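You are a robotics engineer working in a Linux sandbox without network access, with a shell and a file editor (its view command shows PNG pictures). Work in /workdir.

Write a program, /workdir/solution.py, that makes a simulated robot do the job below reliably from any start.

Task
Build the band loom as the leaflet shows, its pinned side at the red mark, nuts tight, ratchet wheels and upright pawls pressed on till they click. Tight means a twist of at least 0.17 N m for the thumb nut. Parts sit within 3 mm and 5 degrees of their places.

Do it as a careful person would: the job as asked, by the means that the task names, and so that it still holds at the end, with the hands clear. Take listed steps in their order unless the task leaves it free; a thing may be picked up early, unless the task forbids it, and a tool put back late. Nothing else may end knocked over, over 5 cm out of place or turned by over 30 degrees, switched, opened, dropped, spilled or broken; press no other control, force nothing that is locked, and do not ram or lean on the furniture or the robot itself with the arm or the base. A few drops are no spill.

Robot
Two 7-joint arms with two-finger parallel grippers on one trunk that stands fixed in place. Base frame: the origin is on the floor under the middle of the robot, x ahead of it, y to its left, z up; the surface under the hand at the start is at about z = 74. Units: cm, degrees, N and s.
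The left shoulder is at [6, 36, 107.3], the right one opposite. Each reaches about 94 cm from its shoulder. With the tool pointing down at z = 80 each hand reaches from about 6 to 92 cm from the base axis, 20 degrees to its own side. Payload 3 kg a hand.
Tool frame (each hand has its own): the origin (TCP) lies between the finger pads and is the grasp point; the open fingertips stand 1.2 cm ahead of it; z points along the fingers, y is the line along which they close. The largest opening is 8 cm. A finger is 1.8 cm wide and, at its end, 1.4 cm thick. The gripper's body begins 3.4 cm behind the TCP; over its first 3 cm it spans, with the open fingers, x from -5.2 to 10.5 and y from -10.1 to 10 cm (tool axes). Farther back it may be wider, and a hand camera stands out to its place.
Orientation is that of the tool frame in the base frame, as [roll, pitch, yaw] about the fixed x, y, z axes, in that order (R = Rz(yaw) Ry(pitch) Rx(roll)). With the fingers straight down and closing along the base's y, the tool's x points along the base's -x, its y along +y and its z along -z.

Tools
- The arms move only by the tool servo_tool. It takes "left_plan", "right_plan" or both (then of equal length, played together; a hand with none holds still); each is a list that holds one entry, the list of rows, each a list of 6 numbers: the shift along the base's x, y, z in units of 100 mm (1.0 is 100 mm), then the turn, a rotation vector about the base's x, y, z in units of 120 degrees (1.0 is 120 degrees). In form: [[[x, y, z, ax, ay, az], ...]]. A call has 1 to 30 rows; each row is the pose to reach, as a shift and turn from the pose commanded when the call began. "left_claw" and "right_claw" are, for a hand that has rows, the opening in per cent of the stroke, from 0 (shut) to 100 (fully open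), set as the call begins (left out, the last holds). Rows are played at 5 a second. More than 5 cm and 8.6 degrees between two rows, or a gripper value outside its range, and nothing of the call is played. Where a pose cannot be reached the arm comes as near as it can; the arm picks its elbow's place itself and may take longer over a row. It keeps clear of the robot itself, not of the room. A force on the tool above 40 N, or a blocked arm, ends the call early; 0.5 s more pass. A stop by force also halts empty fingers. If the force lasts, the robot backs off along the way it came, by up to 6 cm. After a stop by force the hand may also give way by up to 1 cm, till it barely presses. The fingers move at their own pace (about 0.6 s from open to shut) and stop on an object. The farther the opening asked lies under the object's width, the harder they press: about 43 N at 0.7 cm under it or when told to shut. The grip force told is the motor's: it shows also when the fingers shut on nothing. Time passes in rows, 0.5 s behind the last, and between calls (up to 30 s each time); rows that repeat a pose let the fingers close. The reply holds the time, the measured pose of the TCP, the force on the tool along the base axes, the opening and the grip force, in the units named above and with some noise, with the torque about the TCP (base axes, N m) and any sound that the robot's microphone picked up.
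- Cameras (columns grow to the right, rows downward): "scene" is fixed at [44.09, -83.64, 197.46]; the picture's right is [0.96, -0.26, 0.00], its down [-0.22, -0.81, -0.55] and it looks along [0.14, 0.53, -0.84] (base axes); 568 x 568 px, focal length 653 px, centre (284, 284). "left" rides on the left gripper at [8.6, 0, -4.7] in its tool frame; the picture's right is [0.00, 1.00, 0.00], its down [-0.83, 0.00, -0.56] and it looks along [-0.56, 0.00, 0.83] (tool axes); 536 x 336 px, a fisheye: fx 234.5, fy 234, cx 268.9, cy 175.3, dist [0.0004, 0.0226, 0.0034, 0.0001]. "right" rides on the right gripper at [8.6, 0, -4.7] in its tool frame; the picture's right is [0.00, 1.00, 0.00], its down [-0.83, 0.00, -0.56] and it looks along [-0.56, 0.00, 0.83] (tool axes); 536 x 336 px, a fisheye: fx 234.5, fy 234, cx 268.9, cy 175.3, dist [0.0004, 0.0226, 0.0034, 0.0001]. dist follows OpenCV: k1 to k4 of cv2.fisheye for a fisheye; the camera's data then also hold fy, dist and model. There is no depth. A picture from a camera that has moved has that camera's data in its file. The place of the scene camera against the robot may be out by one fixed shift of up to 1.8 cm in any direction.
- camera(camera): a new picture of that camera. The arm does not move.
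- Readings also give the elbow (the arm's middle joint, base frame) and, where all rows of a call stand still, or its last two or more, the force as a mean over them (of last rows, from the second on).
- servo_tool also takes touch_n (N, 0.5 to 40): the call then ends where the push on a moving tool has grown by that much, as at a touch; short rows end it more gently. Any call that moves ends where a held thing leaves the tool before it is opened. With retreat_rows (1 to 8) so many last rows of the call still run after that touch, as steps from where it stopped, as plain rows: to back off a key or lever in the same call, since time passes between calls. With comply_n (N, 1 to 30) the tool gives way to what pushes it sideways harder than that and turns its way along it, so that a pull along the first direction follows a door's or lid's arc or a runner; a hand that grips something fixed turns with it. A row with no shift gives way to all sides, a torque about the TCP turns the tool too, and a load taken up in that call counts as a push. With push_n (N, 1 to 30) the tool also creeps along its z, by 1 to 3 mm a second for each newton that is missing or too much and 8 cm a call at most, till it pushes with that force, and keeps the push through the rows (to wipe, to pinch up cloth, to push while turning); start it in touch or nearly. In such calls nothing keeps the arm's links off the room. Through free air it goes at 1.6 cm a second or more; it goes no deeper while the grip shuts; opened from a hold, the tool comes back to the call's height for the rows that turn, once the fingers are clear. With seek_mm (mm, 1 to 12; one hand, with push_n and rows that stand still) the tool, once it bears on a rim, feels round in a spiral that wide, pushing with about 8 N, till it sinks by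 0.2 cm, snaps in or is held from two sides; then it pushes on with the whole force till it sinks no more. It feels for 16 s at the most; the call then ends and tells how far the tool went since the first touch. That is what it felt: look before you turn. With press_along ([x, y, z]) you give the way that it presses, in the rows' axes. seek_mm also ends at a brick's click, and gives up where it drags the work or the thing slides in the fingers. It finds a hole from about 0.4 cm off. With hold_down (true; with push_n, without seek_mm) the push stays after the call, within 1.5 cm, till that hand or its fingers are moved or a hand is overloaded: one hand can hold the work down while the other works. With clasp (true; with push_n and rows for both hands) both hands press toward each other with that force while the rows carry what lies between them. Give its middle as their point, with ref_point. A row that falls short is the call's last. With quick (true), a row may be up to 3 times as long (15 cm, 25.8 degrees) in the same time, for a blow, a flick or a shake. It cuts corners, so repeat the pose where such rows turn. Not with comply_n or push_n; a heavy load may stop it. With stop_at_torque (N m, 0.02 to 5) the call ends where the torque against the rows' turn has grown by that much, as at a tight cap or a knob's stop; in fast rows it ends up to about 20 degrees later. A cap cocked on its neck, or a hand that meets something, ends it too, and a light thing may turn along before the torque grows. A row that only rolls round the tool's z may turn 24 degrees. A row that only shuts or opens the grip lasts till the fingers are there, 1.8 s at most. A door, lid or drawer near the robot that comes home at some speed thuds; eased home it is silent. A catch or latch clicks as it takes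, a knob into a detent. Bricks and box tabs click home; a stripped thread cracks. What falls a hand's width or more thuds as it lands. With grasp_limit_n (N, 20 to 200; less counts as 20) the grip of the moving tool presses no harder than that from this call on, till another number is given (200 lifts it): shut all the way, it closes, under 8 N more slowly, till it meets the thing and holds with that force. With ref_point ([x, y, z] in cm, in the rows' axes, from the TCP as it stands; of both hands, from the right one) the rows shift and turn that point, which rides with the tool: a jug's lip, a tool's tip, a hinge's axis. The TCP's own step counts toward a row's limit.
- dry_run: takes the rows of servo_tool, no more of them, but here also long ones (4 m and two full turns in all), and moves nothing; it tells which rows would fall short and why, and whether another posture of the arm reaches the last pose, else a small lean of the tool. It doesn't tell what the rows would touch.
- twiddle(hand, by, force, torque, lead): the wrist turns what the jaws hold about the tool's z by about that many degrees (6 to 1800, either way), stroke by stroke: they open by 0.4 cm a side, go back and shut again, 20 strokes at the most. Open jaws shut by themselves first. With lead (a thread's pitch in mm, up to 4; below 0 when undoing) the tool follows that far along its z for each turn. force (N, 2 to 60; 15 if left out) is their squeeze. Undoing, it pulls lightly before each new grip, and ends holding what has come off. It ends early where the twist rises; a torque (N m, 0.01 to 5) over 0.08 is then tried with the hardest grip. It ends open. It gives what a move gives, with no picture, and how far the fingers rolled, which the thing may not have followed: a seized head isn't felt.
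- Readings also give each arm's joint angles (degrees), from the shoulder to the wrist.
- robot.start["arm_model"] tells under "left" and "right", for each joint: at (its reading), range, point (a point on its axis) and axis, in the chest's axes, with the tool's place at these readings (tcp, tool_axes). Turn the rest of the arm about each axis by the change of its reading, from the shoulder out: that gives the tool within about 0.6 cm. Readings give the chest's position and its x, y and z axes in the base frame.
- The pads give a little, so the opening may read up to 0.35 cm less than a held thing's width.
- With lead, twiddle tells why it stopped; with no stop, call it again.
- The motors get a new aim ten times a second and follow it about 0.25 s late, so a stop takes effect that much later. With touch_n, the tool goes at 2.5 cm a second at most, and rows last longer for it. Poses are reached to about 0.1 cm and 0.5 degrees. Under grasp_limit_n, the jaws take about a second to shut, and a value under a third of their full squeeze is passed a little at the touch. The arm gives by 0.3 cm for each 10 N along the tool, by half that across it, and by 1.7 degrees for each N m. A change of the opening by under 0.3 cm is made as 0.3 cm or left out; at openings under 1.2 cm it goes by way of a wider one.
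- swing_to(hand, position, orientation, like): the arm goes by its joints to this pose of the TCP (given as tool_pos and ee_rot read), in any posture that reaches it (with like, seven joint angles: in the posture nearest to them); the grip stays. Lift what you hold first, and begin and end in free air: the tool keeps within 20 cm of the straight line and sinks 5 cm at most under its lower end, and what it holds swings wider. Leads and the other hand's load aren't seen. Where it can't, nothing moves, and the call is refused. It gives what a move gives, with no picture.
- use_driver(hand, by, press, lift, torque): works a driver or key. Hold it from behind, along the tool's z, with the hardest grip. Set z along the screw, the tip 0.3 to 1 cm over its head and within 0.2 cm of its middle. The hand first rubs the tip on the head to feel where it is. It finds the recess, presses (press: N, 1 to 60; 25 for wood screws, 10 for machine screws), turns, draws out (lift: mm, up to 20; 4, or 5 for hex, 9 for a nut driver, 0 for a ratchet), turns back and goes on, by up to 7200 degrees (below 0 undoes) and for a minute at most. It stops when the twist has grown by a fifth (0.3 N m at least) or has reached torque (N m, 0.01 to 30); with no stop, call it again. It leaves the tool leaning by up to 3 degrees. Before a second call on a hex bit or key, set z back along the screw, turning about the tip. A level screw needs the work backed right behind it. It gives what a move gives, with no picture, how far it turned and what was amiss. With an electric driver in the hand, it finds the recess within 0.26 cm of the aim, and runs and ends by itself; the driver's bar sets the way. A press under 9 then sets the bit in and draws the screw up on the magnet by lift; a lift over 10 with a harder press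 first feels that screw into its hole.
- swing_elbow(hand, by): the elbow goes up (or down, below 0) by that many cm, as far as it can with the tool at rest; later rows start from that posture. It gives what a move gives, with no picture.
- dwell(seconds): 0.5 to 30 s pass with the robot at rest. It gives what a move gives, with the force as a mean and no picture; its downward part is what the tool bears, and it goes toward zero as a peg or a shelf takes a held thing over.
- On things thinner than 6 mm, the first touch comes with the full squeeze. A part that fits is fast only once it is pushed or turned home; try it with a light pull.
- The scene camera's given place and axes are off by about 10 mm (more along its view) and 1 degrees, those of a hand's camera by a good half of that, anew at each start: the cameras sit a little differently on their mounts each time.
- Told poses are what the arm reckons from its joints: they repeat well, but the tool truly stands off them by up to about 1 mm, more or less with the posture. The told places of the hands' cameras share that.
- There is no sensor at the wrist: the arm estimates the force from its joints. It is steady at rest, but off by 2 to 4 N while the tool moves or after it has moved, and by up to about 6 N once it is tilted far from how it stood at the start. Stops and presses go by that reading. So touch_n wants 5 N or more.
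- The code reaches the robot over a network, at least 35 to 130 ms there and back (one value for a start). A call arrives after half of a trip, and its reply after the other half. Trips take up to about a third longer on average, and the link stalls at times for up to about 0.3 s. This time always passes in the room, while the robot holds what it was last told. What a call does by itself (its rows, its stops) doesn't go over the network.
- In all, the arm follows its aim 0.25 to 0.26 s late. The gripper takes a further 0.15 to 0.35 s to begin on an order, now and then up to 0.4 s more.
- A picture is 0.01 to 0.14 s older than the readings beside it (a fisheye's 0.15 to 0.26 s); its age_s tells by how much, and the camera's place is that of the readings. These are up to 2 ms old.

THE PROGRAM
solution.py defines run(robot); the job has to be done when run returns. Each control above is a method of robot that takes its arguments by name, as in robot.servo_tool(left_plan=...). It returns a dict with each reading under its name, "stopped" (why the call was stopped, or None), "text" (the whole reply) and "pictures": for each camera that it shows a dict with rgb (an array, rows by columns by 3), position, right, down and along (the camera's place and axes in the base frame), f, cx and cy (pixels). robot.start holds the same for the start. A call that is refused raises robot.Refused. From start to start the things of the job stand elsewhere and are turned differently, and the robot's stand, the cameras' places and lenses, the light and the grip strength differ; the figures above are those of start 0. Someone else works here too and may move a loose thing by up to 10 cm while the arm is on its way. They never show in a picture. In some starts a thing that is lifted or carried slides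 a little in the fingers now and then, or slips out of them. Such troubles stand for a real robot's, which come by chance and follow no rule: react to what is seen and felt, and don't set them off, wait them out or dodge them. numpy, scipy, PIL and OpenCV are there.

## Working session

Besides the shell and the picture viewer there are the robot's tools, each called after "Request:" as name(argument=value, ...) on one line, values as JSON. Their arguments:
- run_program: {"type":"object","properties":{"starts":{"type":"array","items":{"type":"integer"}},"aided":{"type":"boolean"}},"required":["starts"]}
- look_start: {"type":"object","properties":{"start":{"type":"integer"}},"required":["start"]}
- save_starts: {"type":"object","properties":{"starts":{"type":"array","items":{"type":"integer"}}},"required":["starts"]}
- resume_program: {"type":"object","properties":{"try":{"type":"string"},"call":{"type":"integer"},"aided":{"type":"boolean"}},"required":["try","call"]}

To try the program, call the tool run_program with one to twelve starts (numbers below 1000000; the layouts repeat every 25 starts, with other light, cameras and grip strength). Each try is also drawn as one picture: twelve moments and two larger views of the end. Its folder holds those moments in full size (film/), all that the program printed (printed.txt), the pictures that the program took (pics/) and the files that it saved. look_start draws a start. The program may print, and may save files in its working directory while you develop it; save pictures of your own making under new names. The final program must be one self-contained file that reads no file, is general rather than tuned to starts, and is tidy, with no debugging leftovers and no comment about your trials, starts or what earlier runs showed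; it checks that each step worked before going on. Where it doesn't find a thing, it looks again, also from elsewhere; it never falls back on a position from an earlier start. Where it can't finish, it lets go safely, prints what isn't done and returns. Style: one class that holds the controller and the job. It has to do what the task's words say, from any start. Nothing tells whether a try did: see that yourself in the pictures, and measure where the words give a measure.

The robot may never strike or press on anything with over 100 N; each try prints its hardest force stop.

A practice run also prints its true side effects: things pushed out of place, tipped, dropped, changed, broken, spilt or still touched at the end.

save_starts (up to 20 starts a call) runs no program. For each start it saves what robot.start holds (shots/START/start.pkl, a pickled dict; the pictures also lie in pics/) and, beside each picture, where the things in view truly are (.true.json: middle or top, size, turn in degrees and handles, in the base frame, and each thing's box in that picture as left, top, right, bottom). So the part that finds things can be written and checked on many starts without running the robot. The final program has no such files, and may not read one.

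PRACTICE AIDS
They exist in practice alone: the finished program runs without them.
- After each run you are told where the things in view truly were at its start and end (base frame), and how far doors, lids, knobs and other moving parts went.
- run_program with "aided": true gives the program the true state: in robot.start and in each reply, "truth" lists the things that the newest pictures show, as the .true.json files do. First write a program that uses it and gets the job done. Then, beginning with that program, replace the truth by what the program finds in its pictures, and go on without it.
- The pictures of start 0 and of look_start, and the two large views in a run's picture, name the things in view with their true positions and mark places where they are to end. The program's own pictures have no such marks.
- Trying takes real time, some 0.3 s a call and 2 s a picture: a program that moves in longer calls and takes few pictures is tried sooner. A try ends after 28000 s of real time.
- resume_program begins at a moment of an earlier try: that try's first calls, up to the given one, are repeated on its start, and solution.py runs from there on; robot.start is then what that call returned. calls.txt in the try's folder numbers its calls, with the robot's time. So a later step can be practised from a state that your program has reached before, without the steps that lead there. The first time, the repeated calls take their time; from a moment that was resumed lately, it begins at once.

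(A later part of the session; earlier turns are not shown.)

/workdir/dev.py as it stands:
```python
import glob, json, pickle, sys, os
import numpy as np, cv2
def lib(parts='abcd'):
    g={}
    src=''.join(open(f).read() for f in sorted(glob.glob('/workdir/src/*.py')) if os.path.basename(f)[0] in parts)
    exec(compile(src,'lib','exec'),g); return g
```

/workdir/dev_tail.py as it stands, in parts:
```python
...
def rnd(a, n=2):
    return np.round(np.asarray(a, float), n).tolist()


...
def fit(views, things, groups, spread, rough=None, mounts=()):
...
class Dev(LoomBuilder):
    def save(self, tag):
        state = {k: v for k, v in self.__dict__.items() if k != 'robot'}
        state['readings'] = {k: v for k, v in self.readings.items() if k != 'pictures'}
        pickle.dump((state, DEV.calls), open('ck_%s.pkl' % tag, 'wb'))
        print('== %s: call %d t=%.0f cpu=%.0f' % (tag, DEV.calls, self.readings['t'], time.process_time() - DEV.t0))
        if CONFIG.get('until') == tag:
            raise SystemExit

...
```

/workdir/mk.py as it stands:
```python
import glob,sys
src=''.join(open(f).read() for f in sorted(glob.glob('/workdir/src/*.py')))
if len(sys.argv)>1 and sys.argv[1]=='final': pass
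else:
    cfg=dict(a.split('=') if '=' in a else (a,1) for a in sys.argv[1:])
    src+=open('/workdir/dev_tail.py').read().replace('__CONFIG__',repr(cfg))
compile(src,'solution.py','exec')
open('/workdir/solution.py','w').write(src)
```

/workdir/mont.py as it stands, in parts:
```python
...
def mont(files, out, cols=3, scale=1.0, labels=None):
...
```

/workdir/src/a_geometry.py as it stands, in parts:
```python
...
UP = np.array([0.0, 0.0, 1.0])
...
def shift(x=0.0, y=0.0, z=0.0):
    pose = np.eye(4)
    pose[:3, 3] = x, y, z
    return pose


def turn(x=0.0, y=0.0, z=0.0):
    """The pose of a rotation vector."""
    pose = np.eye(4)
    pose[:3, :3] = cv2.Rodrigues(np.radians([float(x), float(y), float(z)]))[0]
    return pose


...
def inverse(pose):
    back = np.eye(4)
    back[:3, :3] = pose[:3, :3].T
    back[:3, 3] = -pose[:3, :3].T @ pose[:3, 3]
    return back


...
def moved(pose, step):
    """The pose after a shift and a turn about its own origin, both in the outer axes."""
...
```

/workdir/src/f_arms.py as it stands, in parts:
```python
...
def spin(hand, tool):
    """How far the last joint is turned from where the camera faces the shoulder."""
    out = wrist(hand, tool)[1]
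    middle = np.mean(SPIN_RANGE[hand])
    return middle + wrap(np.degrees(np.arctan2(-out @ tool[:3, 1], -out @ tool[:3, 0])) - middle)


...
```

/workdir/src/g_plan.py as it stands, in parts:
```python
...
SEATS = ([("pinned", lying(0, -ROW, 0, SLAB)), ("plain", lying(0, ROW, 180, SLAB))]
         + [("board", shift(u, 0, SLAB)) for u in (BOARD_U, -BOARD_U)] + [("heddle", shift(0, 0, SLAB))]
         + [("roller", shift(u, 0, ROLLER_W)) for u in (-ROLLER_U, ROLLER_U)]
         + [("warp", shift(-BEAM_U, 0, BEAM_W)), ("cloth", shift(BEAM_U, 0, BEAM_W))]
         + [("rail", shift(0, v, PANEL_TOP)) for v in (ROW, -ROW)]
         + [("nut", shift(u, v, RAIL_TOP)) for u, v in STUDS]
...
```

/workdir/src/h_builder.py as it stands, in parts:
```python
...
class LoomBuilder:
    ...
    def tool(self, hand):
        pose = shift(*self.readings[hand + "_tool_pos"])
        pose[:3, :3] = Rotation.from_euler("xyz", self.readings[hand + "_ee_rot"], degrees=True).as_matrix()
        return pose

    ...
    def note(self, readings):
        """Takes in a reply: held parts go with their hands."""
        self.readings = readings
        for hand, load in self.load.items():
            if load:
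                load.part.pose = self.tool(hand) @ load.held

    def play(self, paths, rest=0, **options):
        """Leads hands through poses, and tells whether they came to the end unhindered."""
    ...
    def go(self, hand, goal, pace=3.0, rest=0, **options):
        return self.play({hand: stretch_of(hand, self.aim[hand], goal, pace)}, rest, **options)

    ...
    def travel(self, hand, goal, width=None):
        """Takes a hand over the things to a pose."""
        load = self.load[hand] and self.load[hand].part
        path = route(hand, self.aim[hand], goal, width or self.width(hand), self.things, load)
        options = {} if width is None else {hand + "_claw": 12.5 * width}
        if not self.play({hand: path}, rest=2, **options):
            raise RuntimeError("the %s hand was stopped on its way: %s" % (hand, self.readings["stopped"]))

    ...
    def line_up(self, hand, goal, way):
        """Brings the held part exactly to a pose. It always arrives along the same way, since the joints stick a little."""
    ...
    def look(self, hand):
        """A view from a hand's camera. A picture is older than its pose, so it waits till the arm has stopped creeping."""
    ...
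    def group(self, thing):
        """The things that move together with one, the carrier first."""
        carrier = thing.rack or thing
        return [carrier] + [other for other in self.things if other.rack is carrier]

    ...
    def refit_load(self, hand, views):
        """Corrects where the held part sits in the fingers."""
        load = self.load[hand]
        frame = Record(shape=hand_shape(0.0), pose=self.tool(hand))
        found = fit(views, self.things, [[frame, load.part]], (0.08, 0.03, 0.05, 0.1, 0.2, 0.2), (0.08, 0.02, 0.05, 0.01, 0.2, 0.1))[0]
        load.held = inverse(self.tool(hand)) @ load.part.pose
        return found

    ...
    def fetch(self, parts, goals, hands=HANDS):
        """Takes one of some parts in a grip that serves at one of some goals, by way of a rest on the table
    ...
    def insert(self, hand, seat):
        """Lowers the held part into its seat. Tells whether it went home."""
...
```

```bash
cd /workdir && ls runs/012_start0 | head -30; ls runs/012_start0/film; grep -v "colour" runs/012_start0/printed.txt | cut -c1-170 | head -150
```

```text
calls.txt
ck_00.pkl
ck_01.pkl
ck_02.pkl
ck_03.pkl
ck_04.pkl
ck_05.pkl
ck_06.pkl
ck_07.pkl
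ck_08.pkl
ck_09.pkl
ck_10.pkl
ck_11.pkl
ck_site.pkl
film
film.png
fit_021_0.pkl
fit_021_0_0.jpg
fit_021_0_1.jpg
fit_021_0_2.jpg
fit_021_0_3.jpg
fit_021_1.pkl
fit_021_1_0.jpg
fit_021_1_1.jpg
fit_021_1_2.jpg
fit_021_1_3.jpg
fit_026_2.pkl
fit_026_2_0.jpg
fit_034_3.pkl
fit_034_3_0.jpg
00_0s.png
01_55s.png
02_75s.png
03_105s.png
04_134s.png
05_168s.png
06_208s.png
07_269s.png
08_339s.png
09_427s.png
10_507s.png
11_631s.png
   #21 fit0 base share 0.92 n944 step [0.04, -0.69, 0.02, -0.02, 0.01, 0.01]
   #21 fit1 base share 0.94 n1358 step [-0.04, 0.07, -0.01, -0.01, 0.0, -0.03]
== site: call 21 t=24 cpu=23
   pick rail left at [61.4, -9.1, 75.5] z[-0.0, 0.0, -1.0] cost 1.4 -> [73.0, 61.0, 74.0]
   #26 fit2 rail share 1.00 n186 step [-0.16, 0.06, -0.05, 0.01, -0.01, -0.01]
   #34 fit3 held rail share 0.95 n91 step [-0.03, 0.04, -0.03, 0.01, 0.09, -0.06]
   let go rail at [-70.99, 0.59, -0.01]
   pick rail left at [55.0, -3.0, 75.5] z[-0.0, 0.0, -1.0] cost 1.4 -> [73.0, 53.0, 74.0]
   #41 fit4 rail share 0.99 n184 step [-0.07, 0.05, -0.05, -0.0, 0.01, -0.02]
   #49 fit5 held rail share 0.95 n91 step [-0.03, 0.03, 0.01, -0.0, 0.11, -0.11]
   let go rail at [-63.04, 0.55, -0.06]
   pick nut right at [55.0, -29.9, 75.5] z[-0.0, 0.0, -1.0] cost 1.5 -> [57.0, -43.0, 74.0]
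   #57 fit6 nut share 0.90 n67 step [0.06, 0.17, -0.01, -0.01, 0.0, -0.48]
   #64 fit7 held nut share 0.93 n74 step [-0.13, -0.03, 0.01, 0.0, 0.49, -0.03]
   let go nut at [32.98, -15.56, 0.0]
   #74 fit8 base share 0.85 n989 step [-0.02, 0.01, 0.1, 0.02, 0.11, 0.16]
   #83 fit9 base share 0.87 n1034 step [-0.02, 0.08, 0.07, 0.04, 0.08, 0.04]
== 00: call 83 t=160 cpu=35
   seat pinned
   pick pinned left at [72.3, 11.8, 83.2] z[0.0, -0.0, -1.0] cost 1.1 -> [55.1, -10.0, 76.1]
   #87 fit10 panel rack share 0.92 n584 step [0.01, 0.03, 0.01, -0.02, -0.01, -0.07]
   #94 fit11 held pinned share 0.96 n129 step [-0.01, 0.04, 0.03, 0.02, 0.01, 0.01]
   #94 fit12 base share 0.90 n156 step [-0.01, -0.05, -0.03, -0.02, -0.01, -0.14]
   #95 lined up in 1: miss [-0.028, -0.021, -0.025, -0.06, 0.058, -0.186]
   let go pinned at [0.06, -4.74, 2.0]
== 01: call 98 t=189 cpu=38
   seat plain
   pick plain left at [72.4, 17.8, 83.2] z[0.0, -0.0, -1.0] cost 1.1 -> [64.6, -10.0, 76.0]
   #101 fit13 panel rack share 0.99 n375 step [-0.01, -0.03, -0.01, -0.06, -0.02, 0.01]
   #108 fit14 held plain share 0.98 n123 step [-0.02, 0.02, 0.01, 0.01, -0.13, 0.06]
   #108 fit15 base share 0.90 n319 step [0.07, -0.1, -0.02, -0.04, -0.05, 0.16]
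   #109 lined up in 1: miss [-0.019, 0.015, 0.026, -0.05, 0.012, 0.115]
   let go plain at [0.04, 4.84, 2.02]
== 02: call 112 t=216 cpu=40
   seat board
   pick board left at [73.7, 38.7, 79.0] z[0.54, -0.02, -0.84] cost 15.9 -> [77.0, -7.0, 74.0]
   #115 fit16 board rack share 0.62 n240 step [-0.05, 0.11, -0.01, 0.03, -0.0, 0.07]
   #122 fit17 held board share 1.00 n43 step [-0.07, 0.07, -0.1, -0.01, 0.09, 0.19]
   let go board at [-3.0, 17.37, 0.08]
   pick board right at [77.0, -7.0, 78.9] z[0.0, 0.0, -1.0] cost 1.1 -> [59.7, -22.2, 76.0]
   #130 fit18 board share 0.96 n106 step [0.13, 0.19, 0.01, -0.01, -0.01, 0.36]
   #137 fit19 held board share 0.90 n88 step [0.15, -0.0, 0.02, 0.01, 0.41, -0.14]
   #137 fit20 base share 0.93 n916 step [-0.04, 0.14, 0.07, 0.02, 0.07, -0.02]
   #138 lined up in 1: miss [-0.027, -0.024, -0.03, -0.098, 0.184, -0.201]
   #140 servo_tool {'touch_n': 7} stop=stopped in row 7 (right hand): the force on the tool changed by as muc r p[59.99, -22.24, 80.95] F[0.2, -0.3, 2.6] w0.70
   let go board at [12.22, -0.02, 1.89]
== 03: call 142 t=284 cpu=48
   seat board
   pick board left at [73.8, 34.0, 79.0] z[0.54, -0.02, -0.84] cost 16.0 -> [77.0, -7.0, 74.0]
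   #146 fit21 board rack share 0.76 n222 step [0.02, 0.01, 0.02, 0.06, 0.06, -0.13]
   #153 fit22 held board share 1.00 n44 step [-0.02, 0.01, -0.09, 0.01, -0.02, -0.15]
   let go board at [-2.92, 17.19, 0.02]
   pick board right at [77.0, -7.0, 78.9] z[0.0, 0.0, -1.0] cost 1.2 -> [59.9, 2.2, 76.1]
   #161 fit23 board share 0.92 n101 step [0.09, 0.16, -0.0, -0.01, -0.01, -0.3]
   #168 fit24 held board share 0.89 n89 step [0.09, -0.03, -0.03, -0.03, -0.38, -0.05]
   #168 fit25 base share 0.92 n920 step [0.02, 0.05, -0.03, 0.07, 0.01, 0.08]
   #171 lined up in 3: miss [0.028, -0.005, 0.023, 0.178, -0.0, 0.166]
   let go board at [-12.19, 0.01, 1.93]
== 04: call 175 t=350 cpu=51
   seat heddle
   pick heddle left at [77.7, 29.0, 88.7] z[0.0, -0.0, -1.0] cost 1.2 -> [59.9, -10.0, 76.1]
   #179 fit26 board rack share 0.67 n122 step [-0.02, -0.13, -0.08, 0.01, -0.02, 0.18]
   #186 fit27 held heddle share 0.99 n101 step [-0.08, 0.06, -0.09, 0.03, 0.04, -0.17]
   #186 fit28 base share 0.94 n1045 step [-0.05, -0.1, -0.02, -0.06, -0.1, -0.08]
   #188 lined up in 2: miss [-0.032, 0.009, 0.004, -0.065, 0.063, -0.126]
   let go heddle at [-0.01, 0.02, 1.99]
== 05: call 192 t=387 cpu=52
   seat roller
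   pick roller right at [69.0, -49.0, 77.7] z[0.0, -0.0, -1.0] cost 3.2 -> [59.8, -5.2, 84.0]
   #196 fit29 cradle share 0.80 n625 step [0.02, -0.04, 0.06, 0.02, -0.04, 0.04]
   #203 fit30 held roller share 0.79 n71 step [-0.15, -0.02, 0.02, -0.01, 0.5, 0.07]
   #203 fit31 base share 0.87 n777 step [0.0, 0.08, -0.01, 0.03, 0.09, -0.07]
   #206 lined up in 3: miss [-0.01, -0.029, -0.007, 0.091, -0.181, -0.23]
   let go roller at [-4.81, 0.01, 9.94]
== 06: call 209 t=432 cpu=67
   seat roller
   pick roller right at [69.6, -44.1, 77.8] z[0.0, -0.0, -1.0] cost 3.1 -> [59.9, -14.8, 84.0]
   #212 fit32 cradle share 0.77 n651 step [-0.03, 0.01, -0.02, 0.04, 0.01, -0.0]
   #219 fit33 held roller share 0.73 n63 step [-0.02, -0.01, -0.01, 0.0, 0.48, 0.04]
   #219 fit34 base share 0.86 n797 step [0.07, -0.0, 0.06, 0.07, 0.03, 0.16]
   #222 lined up in 3: miss [0.035, 0.027, -0.031, 0.227, 0.056, 0.114]
   let go roller at [4.83, 0.01, 9.93]
== 07: call 225 t=466 cpu=75
   seat warp
   pick warp right at [71.3, -32.1, 77.3] z[0.0, -0.0, -1.0] cost 2.4 -> [59.8, -0.3, 83.9]
   #228 fit35 cradle share 0.73 n540 step [0.05, 0.02, -0.04, 0.0, -0.02, -0.01]
   #235 fit36 held warp share 0.70 n126 step [-0.24, 0.01, -0.04, -0.01, 0.14, 0.04]
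   #235 fit37 base share 0.89 n741 step [-0.07, 0.02, -0.03, -0.0, -0.03, -0.15]
   #236 lined up in 1: miss [-0.004, 0.027, -0.042, -0.213, 0.062, 0.055]
   let go warp at [-9.75, 0.06, 9.74]
== 08: call 239 t=498 cpu=82
   seat cloth
   pick cloth right at [70.4, -38.1, 77.2] z[0.0, -0.0, -1.0] cost 1.9 -> [59.9, -19.8, 83.8]
   #242 fit38 cradle share 0.74 n498 step [-0.04, -0.0, 0.0, -0.02, 0.05, -0.02]
   #249 fit39 held cloth share 0.72 n120 step [-0.25, 0.02, -0.03, 0.0, -0.01, -0.07]
   #249 fit40 base share 0.88 n791 step [0.06, -0.02, 0.05, 0.04, -0.0, 0.1]
   #252 lined up in 3: miss [0.005, 0.053, 0.065, -0.302, 0.237, -0.063]
   let go cloth at [9.82, 0.01, 9.72]
== 09: call 255 t=529 cpu=87
   seat rail
   pick rail left at [76.0, 61.0, 75.5] z[0.0, 0.0, -1.0] cost 2.0 -> [64.6, -10.0, 84.6]
   #259 fit41 rail share 0.89 n162 step [-0.06, -0.04, 0.0, -0.0, -0.01, -0.04]
   #267 fit42 held rail share 0.97 n92 step [0.03, 0.01, 0.01, -0.01, 0.14, 0.12]
   #267 fit43 base share 0.81 n299 step [0.03, -0.09, -0.07, -0.02, 0.01, -0.23]
   #270 lined up in 3: miss [0.067, 0.037, -0.095, -0.222, -0.029, -0.224]
   #271 servo_tool {'touch_n': 7} stop=stopped in row 8 (left hand): the force on the tool changed by as much l p[64.43, -13.15, 87.62] F[0.4, 0.6, 1.2] w1.43
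   #272 servo_tool {'seek_mm': 3, 'push_n': 8, 'press_along': [0, 0, -1]} stop=stopped in row 3 (left hand): it sank and bears again, or is held from l p[64.39, -13.12, 8
   #272 TEXT the left tool went since the first touch: [-0.1, 0.08, -0.54] | stopped in row 3 (left hand): it sank and bears again, or is held from two sides; the command
   let go rail at [0.0, 4.62, 10.25]
== 10: call 274 t=578 cpu=93
   seat rail
   pick rail left at [76.0, 53.0, 75.5] z[0.0, -0.0, -1.0] cost 2.0 -> [55.0, -10.1, 84.5]
   #277 fit44 rail share 0.91 n164 step [0.03, 0.03, -0.01, 0.0, -0.0, -0.03]
   #285 fit45 held rail share 0.27 n27 step [0.0, -0.08, 0.0, -0.01, 0.48, -0.09]
   #285 fit46 base share 0.78 n373 step [-0.09, -0.12, 0.01, -0.03, 0.06, 0.59]
   #288 lined up in 3: miss [-0.006, -0.003, -0.061, -0.213, 0.006, 0.266]
   #289 servo_tool {'touch_n': 7} stop=stopped in row 9 (left hand): the force on the tool changed by as much l p[55.05, -12.97, 87.45] F[-2.2, 0.2, 4.1] w1.43
   #290 servo_tool {'seek_mm': 3, 'push_n': 8, 'press_along': [0, 0, -1]} stop=stopped in row 3 (left hand): it sank and bears again, or is held from l p[54.93, -12.98, 8
   #290 TEXT the left tool went since the first touch: [-0.09, -0.01, -0.81] | stopped in row 3 (left hand): it sank and bears again, or is held from two sides; the comma
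   #293 fit47 held rail share 0.51 n49 step [-0.03, 0.07, 0.01, -0.01, -0.12, -0.11]
   #293 fit48 base share 0.75 n321 step [-0.11, -0.02, -0.14, -0.05, -0.01, -0.13]
   #295 lined up in 2: miss [0.018, 0.0, -0.036, -0.198, -0.137, -0.173]
   #296 servo_tool {'touch_n': 7} stop=stopped in row 9 (left hand): the force on the tool changed by as much l p[54.87, -12.98, 87.41] F[0.6, -0.4, 1.6] w1.43
   #297 servo_tool {'seek_mm': 3, 'push_n': 8, 'press_along': [0, 0, -1]} stop=stopped in row 3 (left hand): it sank and bears again, or is held from l p[54.72, -12.96, 8
   #297 TEXT the left tool went since the first touch: [-0.16, 0.02, -1.16] | stopped in row 3 (left hand): it sank and bears again, or is held from two sides; the comman
   let go rail at [0.01, -4.96, 10.27]
== 11: call 299 t=631 cpu=97
```

View /workdir/runs/012_start0/film.png

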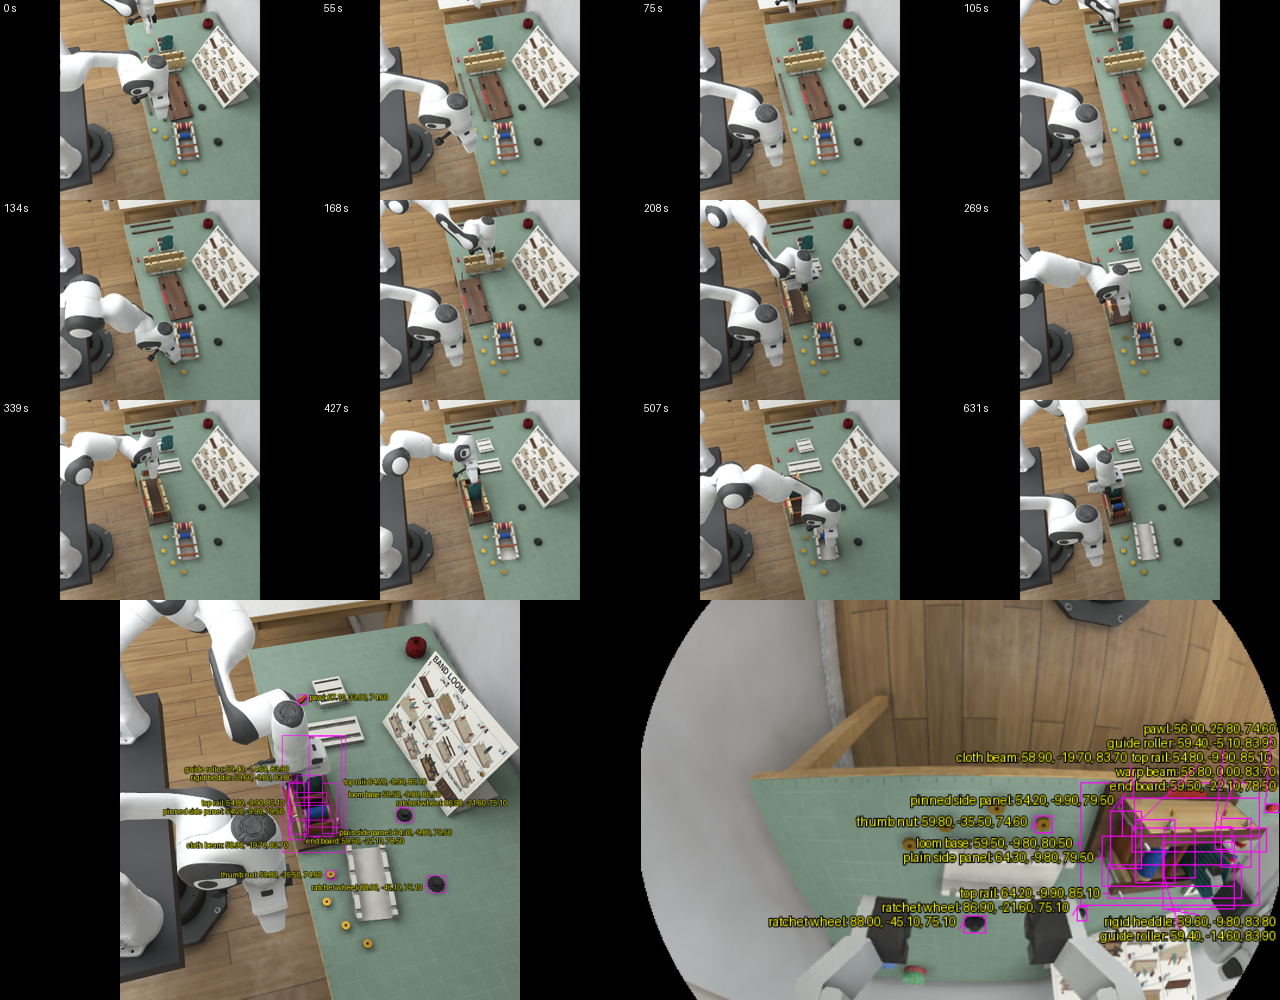

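```bash
cd /workdir && ls runs/012_start0/fit_2[6-9]* ; sed -n 268,299p runs/012_start0/calls.txt | cut -c1-200; cat mont.py; cat data.py
```

```text
runs/012_start0/fit_267_42.pkl
runs/012_start0/fit_267_42_0.jpg
runs/012_start0/fit_267_43.pkl
runs/012_start0/fit_267_43_0.jpg
runs/012_start0/fit_277_44.pkl
runs/012_start0/fit_277_44_0.jpg
runs/012_start0/fit_285_45.pkl
runs/012_start0/fit_285_45_0.jpg
runs/012_start0/fit_285_46.pkl
runs/012_start0/fit_285_46_0.jpg
runs/012_start0/fit_293_47.pkl
runs/012_start0/fit_293_47_0.jpg
runs/012_start0/fit_293_48.pkl
runs/012_start0/fit_293_48_0.jpg
268 559.1 s servo_tool
269 560.7 s servo_tool
270 562.3 s servo_tool
271 564.5 s servo_tool
272 574.9 s servo_tool
273 576.1 s servo_tool
274 577.9 s servo_tool
275 586.1 s servo_tool
276 587.2 s dwell
277 587.3 s camera
278 588.2 s servo_tool
279 590.4 s servo_tool
280 591.6 s servo_tool
281 593.0 s servo_tool
282 600.4 s servo_tool
283 601.6 s servo_tool
284 602.6 s dwell
285 602.8 s camera
286 604.6 s servo_tool
287 606.2 s servo_tool
288 607.8 s servo_tool
289 610.2 s servo_tool
290 614.1 s servo_tool
291 615.7 s servo_tool
292 616.8 s dwell
293 616.9 s camera
294 618.8 s servo_tool
295 620.4 s servo_tool
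296 622.8 s servo_tool
297 627.8 s servo_tool
298 628.9 s servo_tool
299 630.6 s servo_tool
import sys, cv2, numpy as np
def mont(files, out, cols=3, scale=1.0, labels=None):
    ims=[cv2.imread(f) if isinstance(f,str) else f for f in files]
    ims=[cv2.resize(i,None,fx=scale,fy=scale,interpolation=cv2.INTER_CUBIC if scale>1 else cv2.INTER_AREA) for i in ims]
    h=max(i.shape[0] for i in ims); w=max(i.shape[1] for i in ims)
    rows=(len(ims)+cols-1)//cols
    M=np.zeros((rows*h,cols*w,3),np.uint8)
    for k,i in enumerate(ims):
        r,c=divmod(k,cols); M[r*h:r*h+i.shape[0],c*w:c*w+i.shape[1]]=i
        lab=labels[k] if labels else (files[k][-28:] if isinstance(files[k],str) else str(k))
        cv2.putText(M,lab,(c*w+3,r*h+12),0,0.4,(0,255,255),1)
    cv2.imwrite(out,M)
if __name__=='__main__':
    mont(sys.argv[4:],sys.argv[1],int(sys.argv[2]),float(sys.argv[3]))
import dev,pickle,json,glob,time,sys
from mont import mont
import numpy as np
NAMES={'loom base':'base','pinned side panel':'pinned','plain side panel':'plain','end board':'board','rigid heddle':'heddle','warp beam':'warp','cloth beam':'cloth','guide roller':'roller','top rail':'rail','ratchet wheel':'wheel','pawl':'pawl'}
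G=dev.lib('abcdefg'); globals().update(G)
def convert(t):
    k=NAMES[t['name']]; x,y,z=t['centre']; yaw=t['yaw']
    if k=='pinned': p=lying(x,y,yaw,75.8)@shift(0,.55,0)
    elif k=='plain': p=lying(x,y,yaw,75.8)
    elif k in('board','heddle'): p=lying(x,y,yaw,74.4)
    elif k in('warp','cloth'): p=lying(x,y,yaw,76.95)@shift(0,.75,0)
    elif k=='roller': p=lying(x,y,yaw,76.95)
    elif k=='pawl': p=lying(x,y,yaw+90)@shift(-1.37,0,0)
    else: p=lying(x,y,yaw)
    return k,p
def truth(s):
    T={}
    for c in ('scene','left','right'):
        for t in json.load(open(f'/workdir/shots/{s%25}/pics/000_{c}.true.json'))['things']: T[(t['name'],tuple(t['centre']))]=t
    return [convert(t) for t in T.values()]
def survey(s):
    f=glob.glob(f'/workdir/runs/00[78]_start{s}/views.pkl')[0]; V=pickle.load(open(f,'rb'))
    for v in V: v.image=v.rgb.astype(np.float32); v.shades=[Record(shape=finger_shade(v.width),pose=v.tool)]
    return V
STARTS=[0,1,2,3,6,10,11,13,16,17,18,19,22]

def overlay(view,things,which,scale=2,crop=False):
    im=cv2.resize(np.ascontiguousarray(view.rgb[:,:,::-1]),None,fx=scale,fy=scale,interpolation=cv2.INTER_CUBIC); P=[]
    for w in which:
        t=trace(view,things,w,w.pose)
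        if t is None: continue
        f,c=nearest_edge(t.change,np.zeros(len(t.weight)),2.0)
        for p,ff,cc in zip(t.pixels,f,c):
            q=(p+.5)*scale-.5; P.append(q)
            cv2.circle(im,tuple(np.rint(q*16).astype(int)),10,(0,255,0) if abs(ff)<0.8 and cc>0.3 else (255,0,255),-1,cv2.LINE_AA,4)
    if crop and P:
        P=np.array(P); a=np.maximum(P.min(0)-25,0).astype(int); b=(P.max(0)+25).astype(int); im=im[a[1]:b[1],a[0]:b[0]]
    return im

def saved(name,start=0):
    V,T,Gs,sp,ro=pickle.load(open('/workdir/runs/'+name+'.pkl','rb'))
    for t in T: t.shape=SHAPES[t.kind]
    for g in Gs:
        if not hasattr(g[0],'kind'): g[0].shape=hand_shape(0.0)
    return V,T,Gs,sp,ro
def remount(V,start=0):
    M={**pickle.load(open('m1.pkl','rb')),**pickle.load(open('m2.pkl','rb'))}[start]
    for v in V: v.mount.pose=min(M,key=lambda m:np.linalg.norm(gap(m,v.mount.pose)[:3]))
```

```bash
cd /workdir && python3 mont.py v/a.jpg 2 0.75 runs/012_start0/fit_267_42_0.jpg runs/012_start0/fit_267_43_0.jpg runs/012_start0/fit_285_45_0.jpg runs/012_start0/fit_285_46_0.jpg
```

```text
(no output)
```

View /workdir/v/a.jpg

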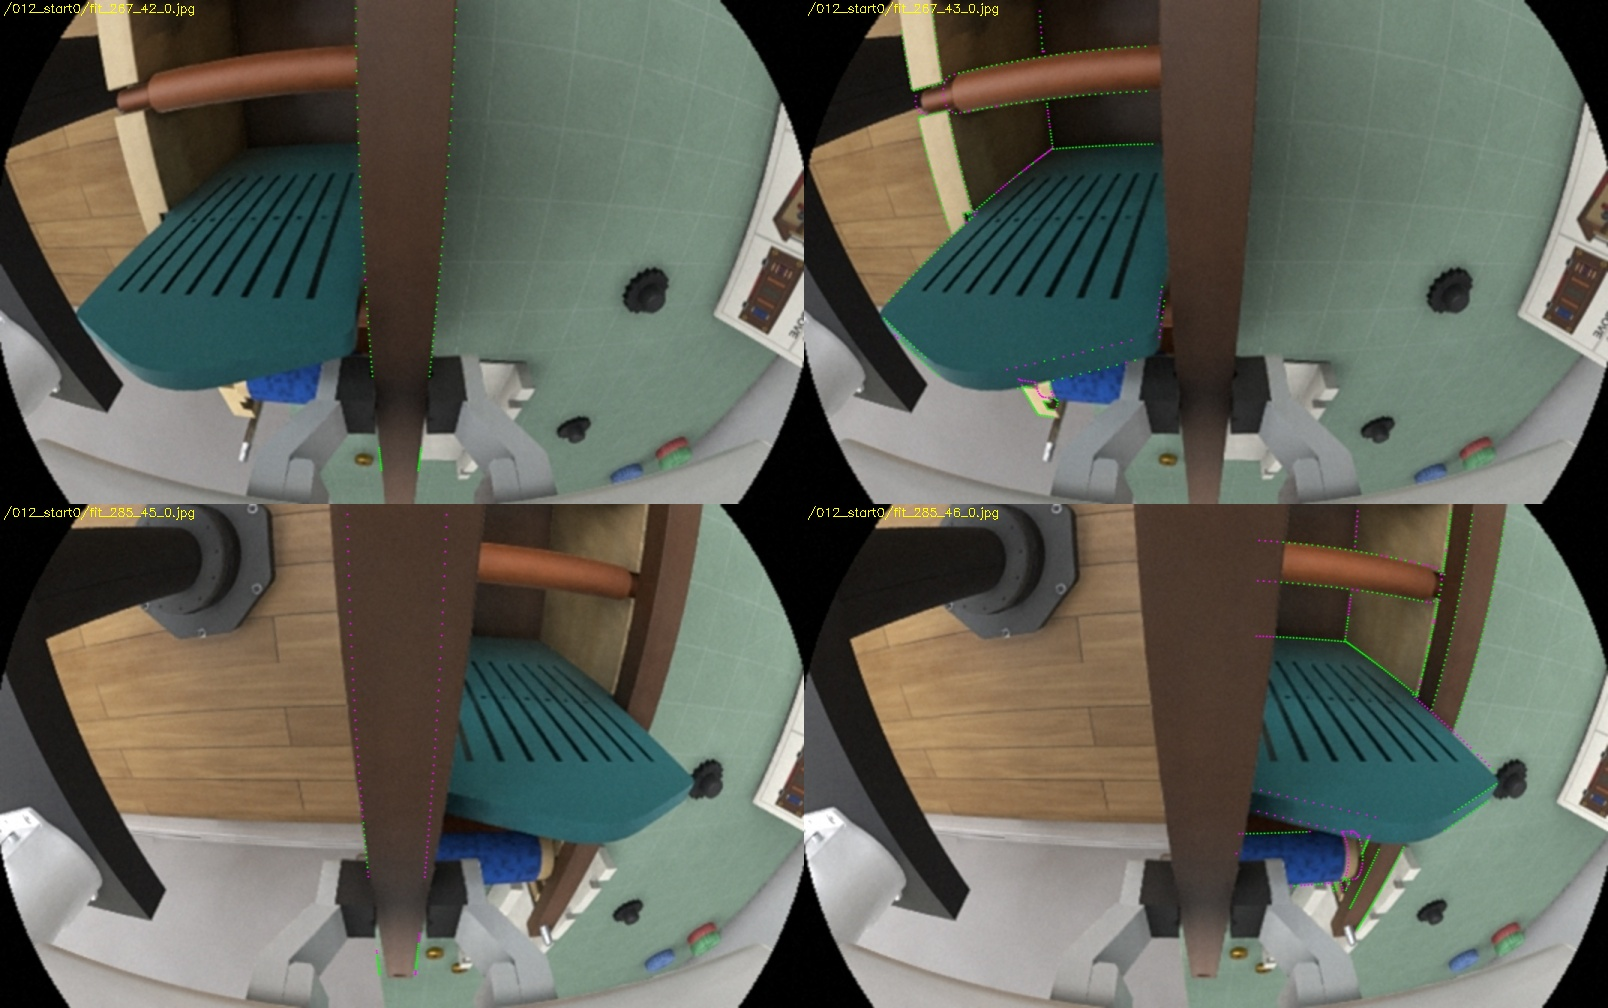

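```bash
cd /workdir && cat > s2.py <<'EOF'
kind, seat = SEATS[11]
loose = [t for t in b.things if t.kind == kind and t.rack is not b.base]
plan = b.fetch(loose, [b.base.pose @ seat])
hand = plan.hand
load = b.load[hand]
b.travel(hand, b.base.pose @ seat @ shift(z=1.3 + 1.0) @ inverse(load.held))
views = [b.look(hand)]
b.refit_load(hand, views)
fit(views, b.things, [b.group(b.base)], (0.3, 0.3, 0.1, 0.1, 0.1, 1), (0.15, 0.15, 0.03, 0.01, 0.01, 0.3))
goal = b.base.pose @ seat
b.line_up(hand, goal @ shift(z=1.3 + 0.4), -UP)
b.look(hand)
start = b.aim[hand]
b.go(hand, moved(start, -UP * (1.3 + 0.55)), 0.15, touch_n=6)
print('after touch', rnd((inverse(goal) @ load.part.pose)[:3, 3]), b.readings[hand + '_force'])
b.look(hand)
b.save('nut_touch')
for k in range(3):
    r = b.robot.twiddle(hand=hand, by=720, lead=1.0, torque=0.25)
    b.note(r)
    print(r['text'][-600:])
    print('after twiddle', rnd((inverse(goal) @ load.part.pose)[:3, 3]), r['t'])
    b.look(hand)
EOF
python3 mk.py save verbose text from=012_start0/ck_11.pkl script=s2.py
```

```text
(no output)
```

Request:
resume_program(try="012_start0", call=299)

```text
start 0: the program ran to its end; ended at 793 s after 26 calls; force stops 0; side effects: none; picture: runs/013_start0/film.png
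truly, at the start (base frame, cm): loom base middle [72.5, -10.0, 80.5], turned -90.0 degrees; pinned side panel middle [72.3, 11.2, 79.3], turned -1.0 degrees; plain side panel middle [72.4, 17.8, 79.3], turned 179.0 degrees; end board middle [77.9, 38.6, 76.9], turned -91.0 degrees; end board middle [77.8, 33.9, 76.9], turned -91.0 degrees; rigid heddle middle [77.7, 28.9, 82.2], turned -91.0 degrees; warp beam middle [70.6, -32.0, 76.9], turned -98.0 degrees; guide roller middle [69.6, -44.0, 76.9], turned -98.0 degrees; top rail middle [54.9, -3.0, 74.6], turned -89.0 degrees; cloth beam middle [69.8, -38.0, 76.9], turned -98.0 degrees; guide roller middle [68.9, -49.0, 76.9], turned -98.0 degrees; top rail middle [61.4, -9.1, 74.6], turned -86.0 degrees; ratchet wheel middle [86.9, -21.6, 75.1], turned -8.0 degrees; pawl middle [56.0, 25.8, 74.6], turned 6.0 degrees; ratchet wheel middle [88.0, -45.1, 75.1], turned -48.0 degrees; pawl middle [67.1, 33.0, 74.6], turned -54.0 degrees
truly, at the end (base frame, cm): loom base middle [59.5, -9.8, 80.5], turned -90.0 degrees; pinned side panel middle [54.2, -9.8, 79.5], turned -90.0 degrees; plain side panel middle [64.3, -9.8, 79.5], turned 90.0 degrees; end board middle [59.5, -22.0, 78.5], turned 90.0 degrees; end board middle [59.4, 2.4, 78.5], turned 90.0 degrees; rigid heddle middle [59.5, -9.8, 83.8], turned -90.0 degrees; warp beam middle [58.7, 0.0, 83.7], turned -90.0 degrees; guide roller middle [59.4, -14.6, 83.9], turned -90.0 degrees; top rail middle [54.7, -9.8, 85.1], turned -90.0 degrees; cloth beam middle [58.9, -19.6, 83.7], turned -90.0 degrees; guide roller middle [59.4, -5.1, 83.9], turned -90.0 degrees; top rail middle [64.3, -9.8, 85.1], turned -90.0 degrees; ratchet wheel middle [86.9, -21.6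, 75.1], turned -8.0 degrees; pawl middle [56.0, 25.8, 74.6], turned 6.0 degrees; ratchet wheel middle [88.0, -45.1, 75.1], turned -48.0 degrees; pawl middle [67.1, 33.0, 74.6], turned -54.0 degrees
'torque': 0.25} stop=the grip shut on nothing r p[64.24, 5.06, 88.15] F[1.4, -0.7, 1.1] w0.51
   #317 TEXT heard: thud | fingers rolled: 180.0 | strokes: 2 | stopped: the grip shut on nothing

left_joint angles: [-128.4, 60.7, 119.4, 146.9, -50.2, 79.9, 22.6]
left_elbow: [-4.31, 60.5, 126.29]
right_tool_pos: [64.24, 5.06, 88.15]
right_ee_rot: [-180.0, 0.2, -89.9]
right_force: [1.4, -0.7, 1.1]
right_mean force: [1.43, -0.8, 1.12]
right_wrist_torque: [0.14, 0.13, 0.01]
right_width: 0.51
right_grasp_force: 22.8
right_joint angles: [37.1, 41.1, -2.4, 86.6, 2.2, 52.4, -56.1]
right_elbow: [27.7, -19.99, 125.7]
chest position: [0.01, -0.01, 107.32]
chest axes: [[1.0, 0.0, 0.0], [0.0, 1.0, 0.0], [0.0, 0.0, 1.0]]
heard: thud
fingers rolled: 180.0
strokes: 2
stopped: the grip shut on nothing
after twiddle [-0.02, -0.06, 0.87] 690.2
   #320 twiddle {'hand': 'right', 'by': 720, 'lead': 1.0, 'torque': 0.25} stop=- r p[64.22, 5.18, 88.05] F[0.6, 0.9, -0.2] w1.21
   #320 TEXT fingers rolled: 720.0 | strokes: 6
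4]
left_width: 2.64
left_grasp_force: 0.0
left_joint angles: [-128.4, 60.7, 119.4, 146.9, -50.2, 79.9, 22.6]
left_elbow: [-4.31, 60.5, 126.29]
right_tool_pos: [64.22, 5.18, 88.05]
right_ee_rot: [-179.8, 0.2, -90.5]
right_force: [0.6, 0.9, -0.2]
right_mean force: [0.59, 0.92, -0.24]
right_wrist_torque: [0.01, 0.04, -0.03]
right_width: 1.21
right_grasp_force: 0.0
right_joint angles: [24.3, 42.1, 13.7, 86.4, -11.4, 52.7, -48.1]
right_elbow: [29.89, -23.09, 125.39]
chest position: [0.01, -0.01, 107.32]
chest axes: [[1.0, 0.0, 0.0], [0.0, 1.0, 0.0], [0.0, 0.0, 1.0]]
fingers rolled: 720.0
strokes: 6
after twiddle [-0.14, -0.07, 0.77] 740.9
   #323 twiddle {'hand': 'right', 'by': 720, 'lead': 1.0, 'torque': 0.25} stop=- r p[64.26, 5.1, 87.93] F[2.1, -0.1, 0.2] w1.21
   #323 TEXT fingers rolled: 720.0 | strokes: 6
0.03]
left_width: 2.64
left_grasp_force: 0.0
left_joint angles: [-128.4, 60.7, 119.4, 146.9, -50.2, 79.9, 22.6]
left_elbow: [-4.31, 60.5, 126.29]
right_tool_pos: [64.26, 5.1, 87.93]
right_ee_rot: [-179.4, 0.1, -91.2]
right_force: [2.1, -0.1, 0.2]
right_mean force: [2.09, -0.03, 0.08]
right_wrist_torque: [0.01, 0.21, 0.04]
right_width: 1.21
right_grasp_force: 0.1
right_joint angles: [20.9, 42.7, 18.0, 86.6, -15.6, 52.6, -45.0]
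right_elbow: [30.5, -23.91, 125.22]
chest position: [0.01, -0.01, 107.32]
chest axes: [[1.0, 0.0, 0.0], [0.0, 1.0, 0.0], [0.0, 0.0, 1.0]]
fingers rolled: 720.0
strokes: 6
after twiddle [-0.06, -0.02, 0.65] 791.2
== end: call 325 t=792 cpu=9
```

```bash
cd /workdir && head -24 runs/013_start0/printed.txt | cut -c1-260; ls runs/013_start0/pics runs/013_start0/*.jpg; tail -30 runs/013_start0/calls.txt
```

```text
   pick nut right at [57.0, -43.0, 75.4] z[0.0, 0.0, -1.0] cost 1.3 -> [64.3, 5.1, 85.7]
   #301 servo_tool {'right_claw': 43.75} stop=- r p[56.99, -42.98, 79.92] F[1.3, 0.4, -0.3] w3.45
   #303 fit0 nut share 0.83 n62 step [-0.14, -0.01, -0.02, 0.0, 0.0, 0.85]
   #303 colour nut 0.94 n122
   #305 servo_tool {'touch_n': 9} stop=- r p[56.85, -43.03, 75.43] F[2.1, 0.2, 1.0] w3.45
   #306 servo_tool {'right_claw': 0.0} stop=- r p[56.87, -43.01, 75.43] F[2.2, 0.3, 0.6] w2.40
   #310 fit1 held nut share 0.94 n68 step [-0.13, 0.05, -0.01, 0.01, 0.4, 0.01]
   #310 fit2 base share 0.82 n538 step [-0.04, -0.1, 0.18, 0.14, -0.02, -0.25]
   #311 lined up in 1: miss [0.013, 0.005, 0.027, 0.046, -0.186, 0.078]
   #314 servo_tool {'touch_n': 6} stop=stopped in row 8 (right hand): the force on the tool changed by as much as was asked; the commanded pose now lies on the row's line, as far along as the tool got r p[64.31, 5.01, 88.43] F[1.6, 0.2, 1.6] w2.40
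   #314 TEXT stopped in row 8 (right hand): the force on the tool changed by as much as was asked; the commanded pose now lies on the row's line, as far along as the tool got
after touch [0.02, 0.01, 1.15] [1.6, 0.2, 1.6]
== nut_touch: call 316 t=667 cpu=9
   #317 twiddle {'hand': 'right', 'by': 720, 'lead': 1.0, 'torque': 0.25} stop=the grip shut on nothing r p[64.24, 5.06, 88.15] F[1.4, -0.7, 1.1] w0.51
   #317 TEXT heard: thud | fingers rolled: 180.0 | strokes: 2 | stopped: the grip shut on nothing

left_joint angles: [-128.4, 60.7, 119.4, 146.9, -50.2, 79.9, 22.6]
left_elbow: [-4.31, 60.5, 126.29]
right_tool_pos: [64.24, 5.06, 88.15]
right_ee_rot: [-180.0, 0.2, -89.9]
right_force: [1.4, -0.7, 1.1]
right_mean force: [1.43, -0.8, 1.12]
right_wrist_torque: [0.14, 0.13, 0.01]
right_width: 0.51
runs/013_start0/fit_303_0_0.jpg
runs/013_start0/fit_310_1_0.jpg
runs/013_start0/fit_310_2_0.jpg

runs/013_start0/pics:
345_right.json
345_right.png
352_right.json
352_right.png
355_right.json
355_right.png
358_right.json
358_right.png
362_right.json
362_right.png
366_right.json
366_right.png
370_right.json
370_right.png
296 622.8 s servo_tool
297 627.8 s servo_tool
298 628.9 s servo_tool
299 630.6 s servo_tool
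300 643.3 s servo_tool
301 645.9 s servo_tool
302 647.0 s dwell
303 647.1 s camera
304 648.0 s servo_tool
305 650.3 s servo_tool
306 651.5 s servo_tool
307 652.9 s servo_tool
308 659.1 s servo_tool
309 660.2 s dwell
310 660.3 s camera
311 662.1 s servo_tool
312 663.2 s dwell
313 663.3 s camera
314 665.5 s servo_tool
315 666.6 s dwell
316 666.7 s camera
317 690.2 s twiddle
318 691.3 s dwell
319 691.4 s camera
320 740.9 s twiddle
321 742.0 s dwell
322 742.1 s camera
323 791.2 s twiddle
324 792.4 s dwell
325 792.5 s camera
```

```bash
cd /workdir/runs/013_start0 && python3 -c "
import cv2,sys
sys.path.insert(0,'/workdir')
from mont import mont
ims=[cv2.imread('pics/%d_right.png'%k)[130:336,150:390] for k in (352,355,358,362)]
mont(ims,'/workdir/v/a.jpg',2,3.0,labels=['hover','lined','touch','after twiddle'])
"
```

```text
(no output)
```

View /workdir/v/a.jpg

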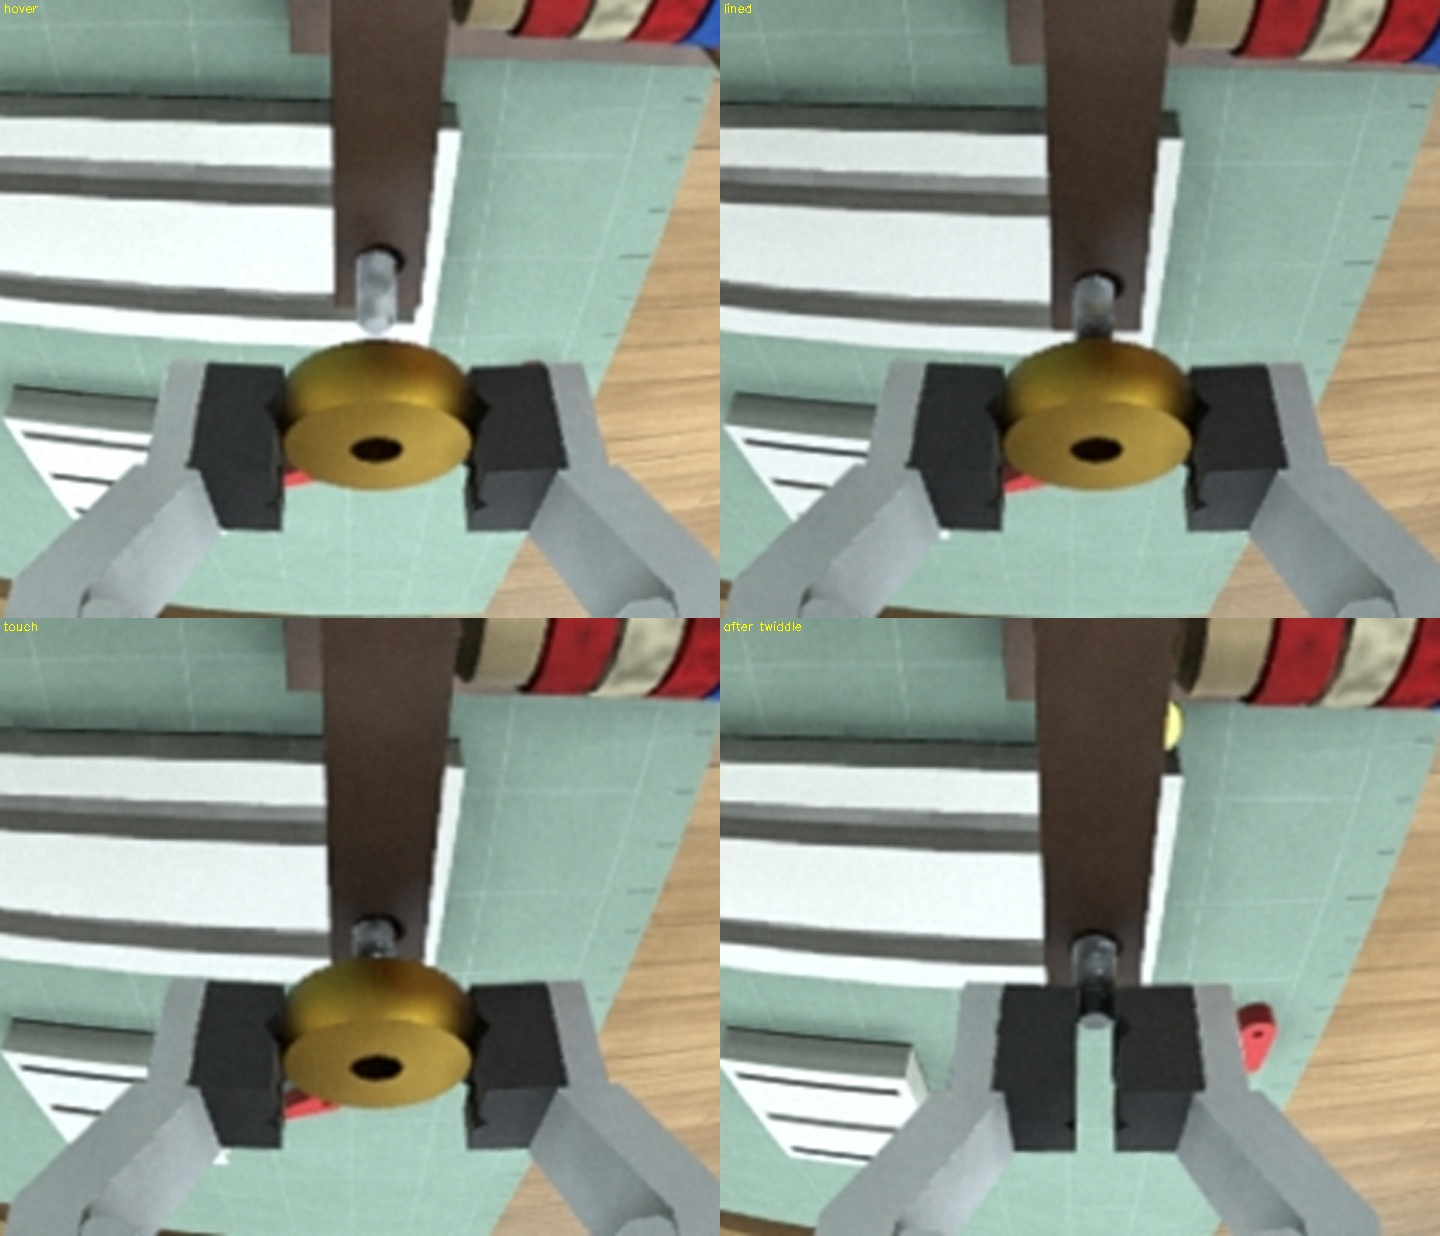

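```bash
cd /workdir && cat > s2.py <<'EOF'
kind, seat = SEATS[11]
hand = 'right'
load = b.load[hand]
goal = b.base.pose @ seat
def tell(tag):
    r = b.readings
    print(tag, rnd((inverse(goal) @ load.part.pose)[:3, 3]), 'spin', rnd(spin(hand, b.tool(hand)), 0), 'F', r[hand + '_force'], 'T', r[hand + '_wrist_torque'], r['t'])
tell('start')
b.play({hand: [b.aim[hand]] * 3}, seek_mm=2, push_n=6, press_along=[0, 0, -1])
tell('seek')
b.look(hand)
for k in range(2):
    a = b.aim[hand]
    b.play({hand: [a @ turn(z=15 * i) for i in range(1, 5)]}, push_n=5)
    tell('roll')
b.look(hand)
b.play({hand: [moved(b.aim[hand], UP * 0.1 * i) for i in range(1, 6)]}, touch_n=6)
tell('pull')
b.look(hand)
EOF
python3 mk.py verbose text from=013_start0/ck_nut_touch.pkl script=s2.py
```

```text
(no output)
```

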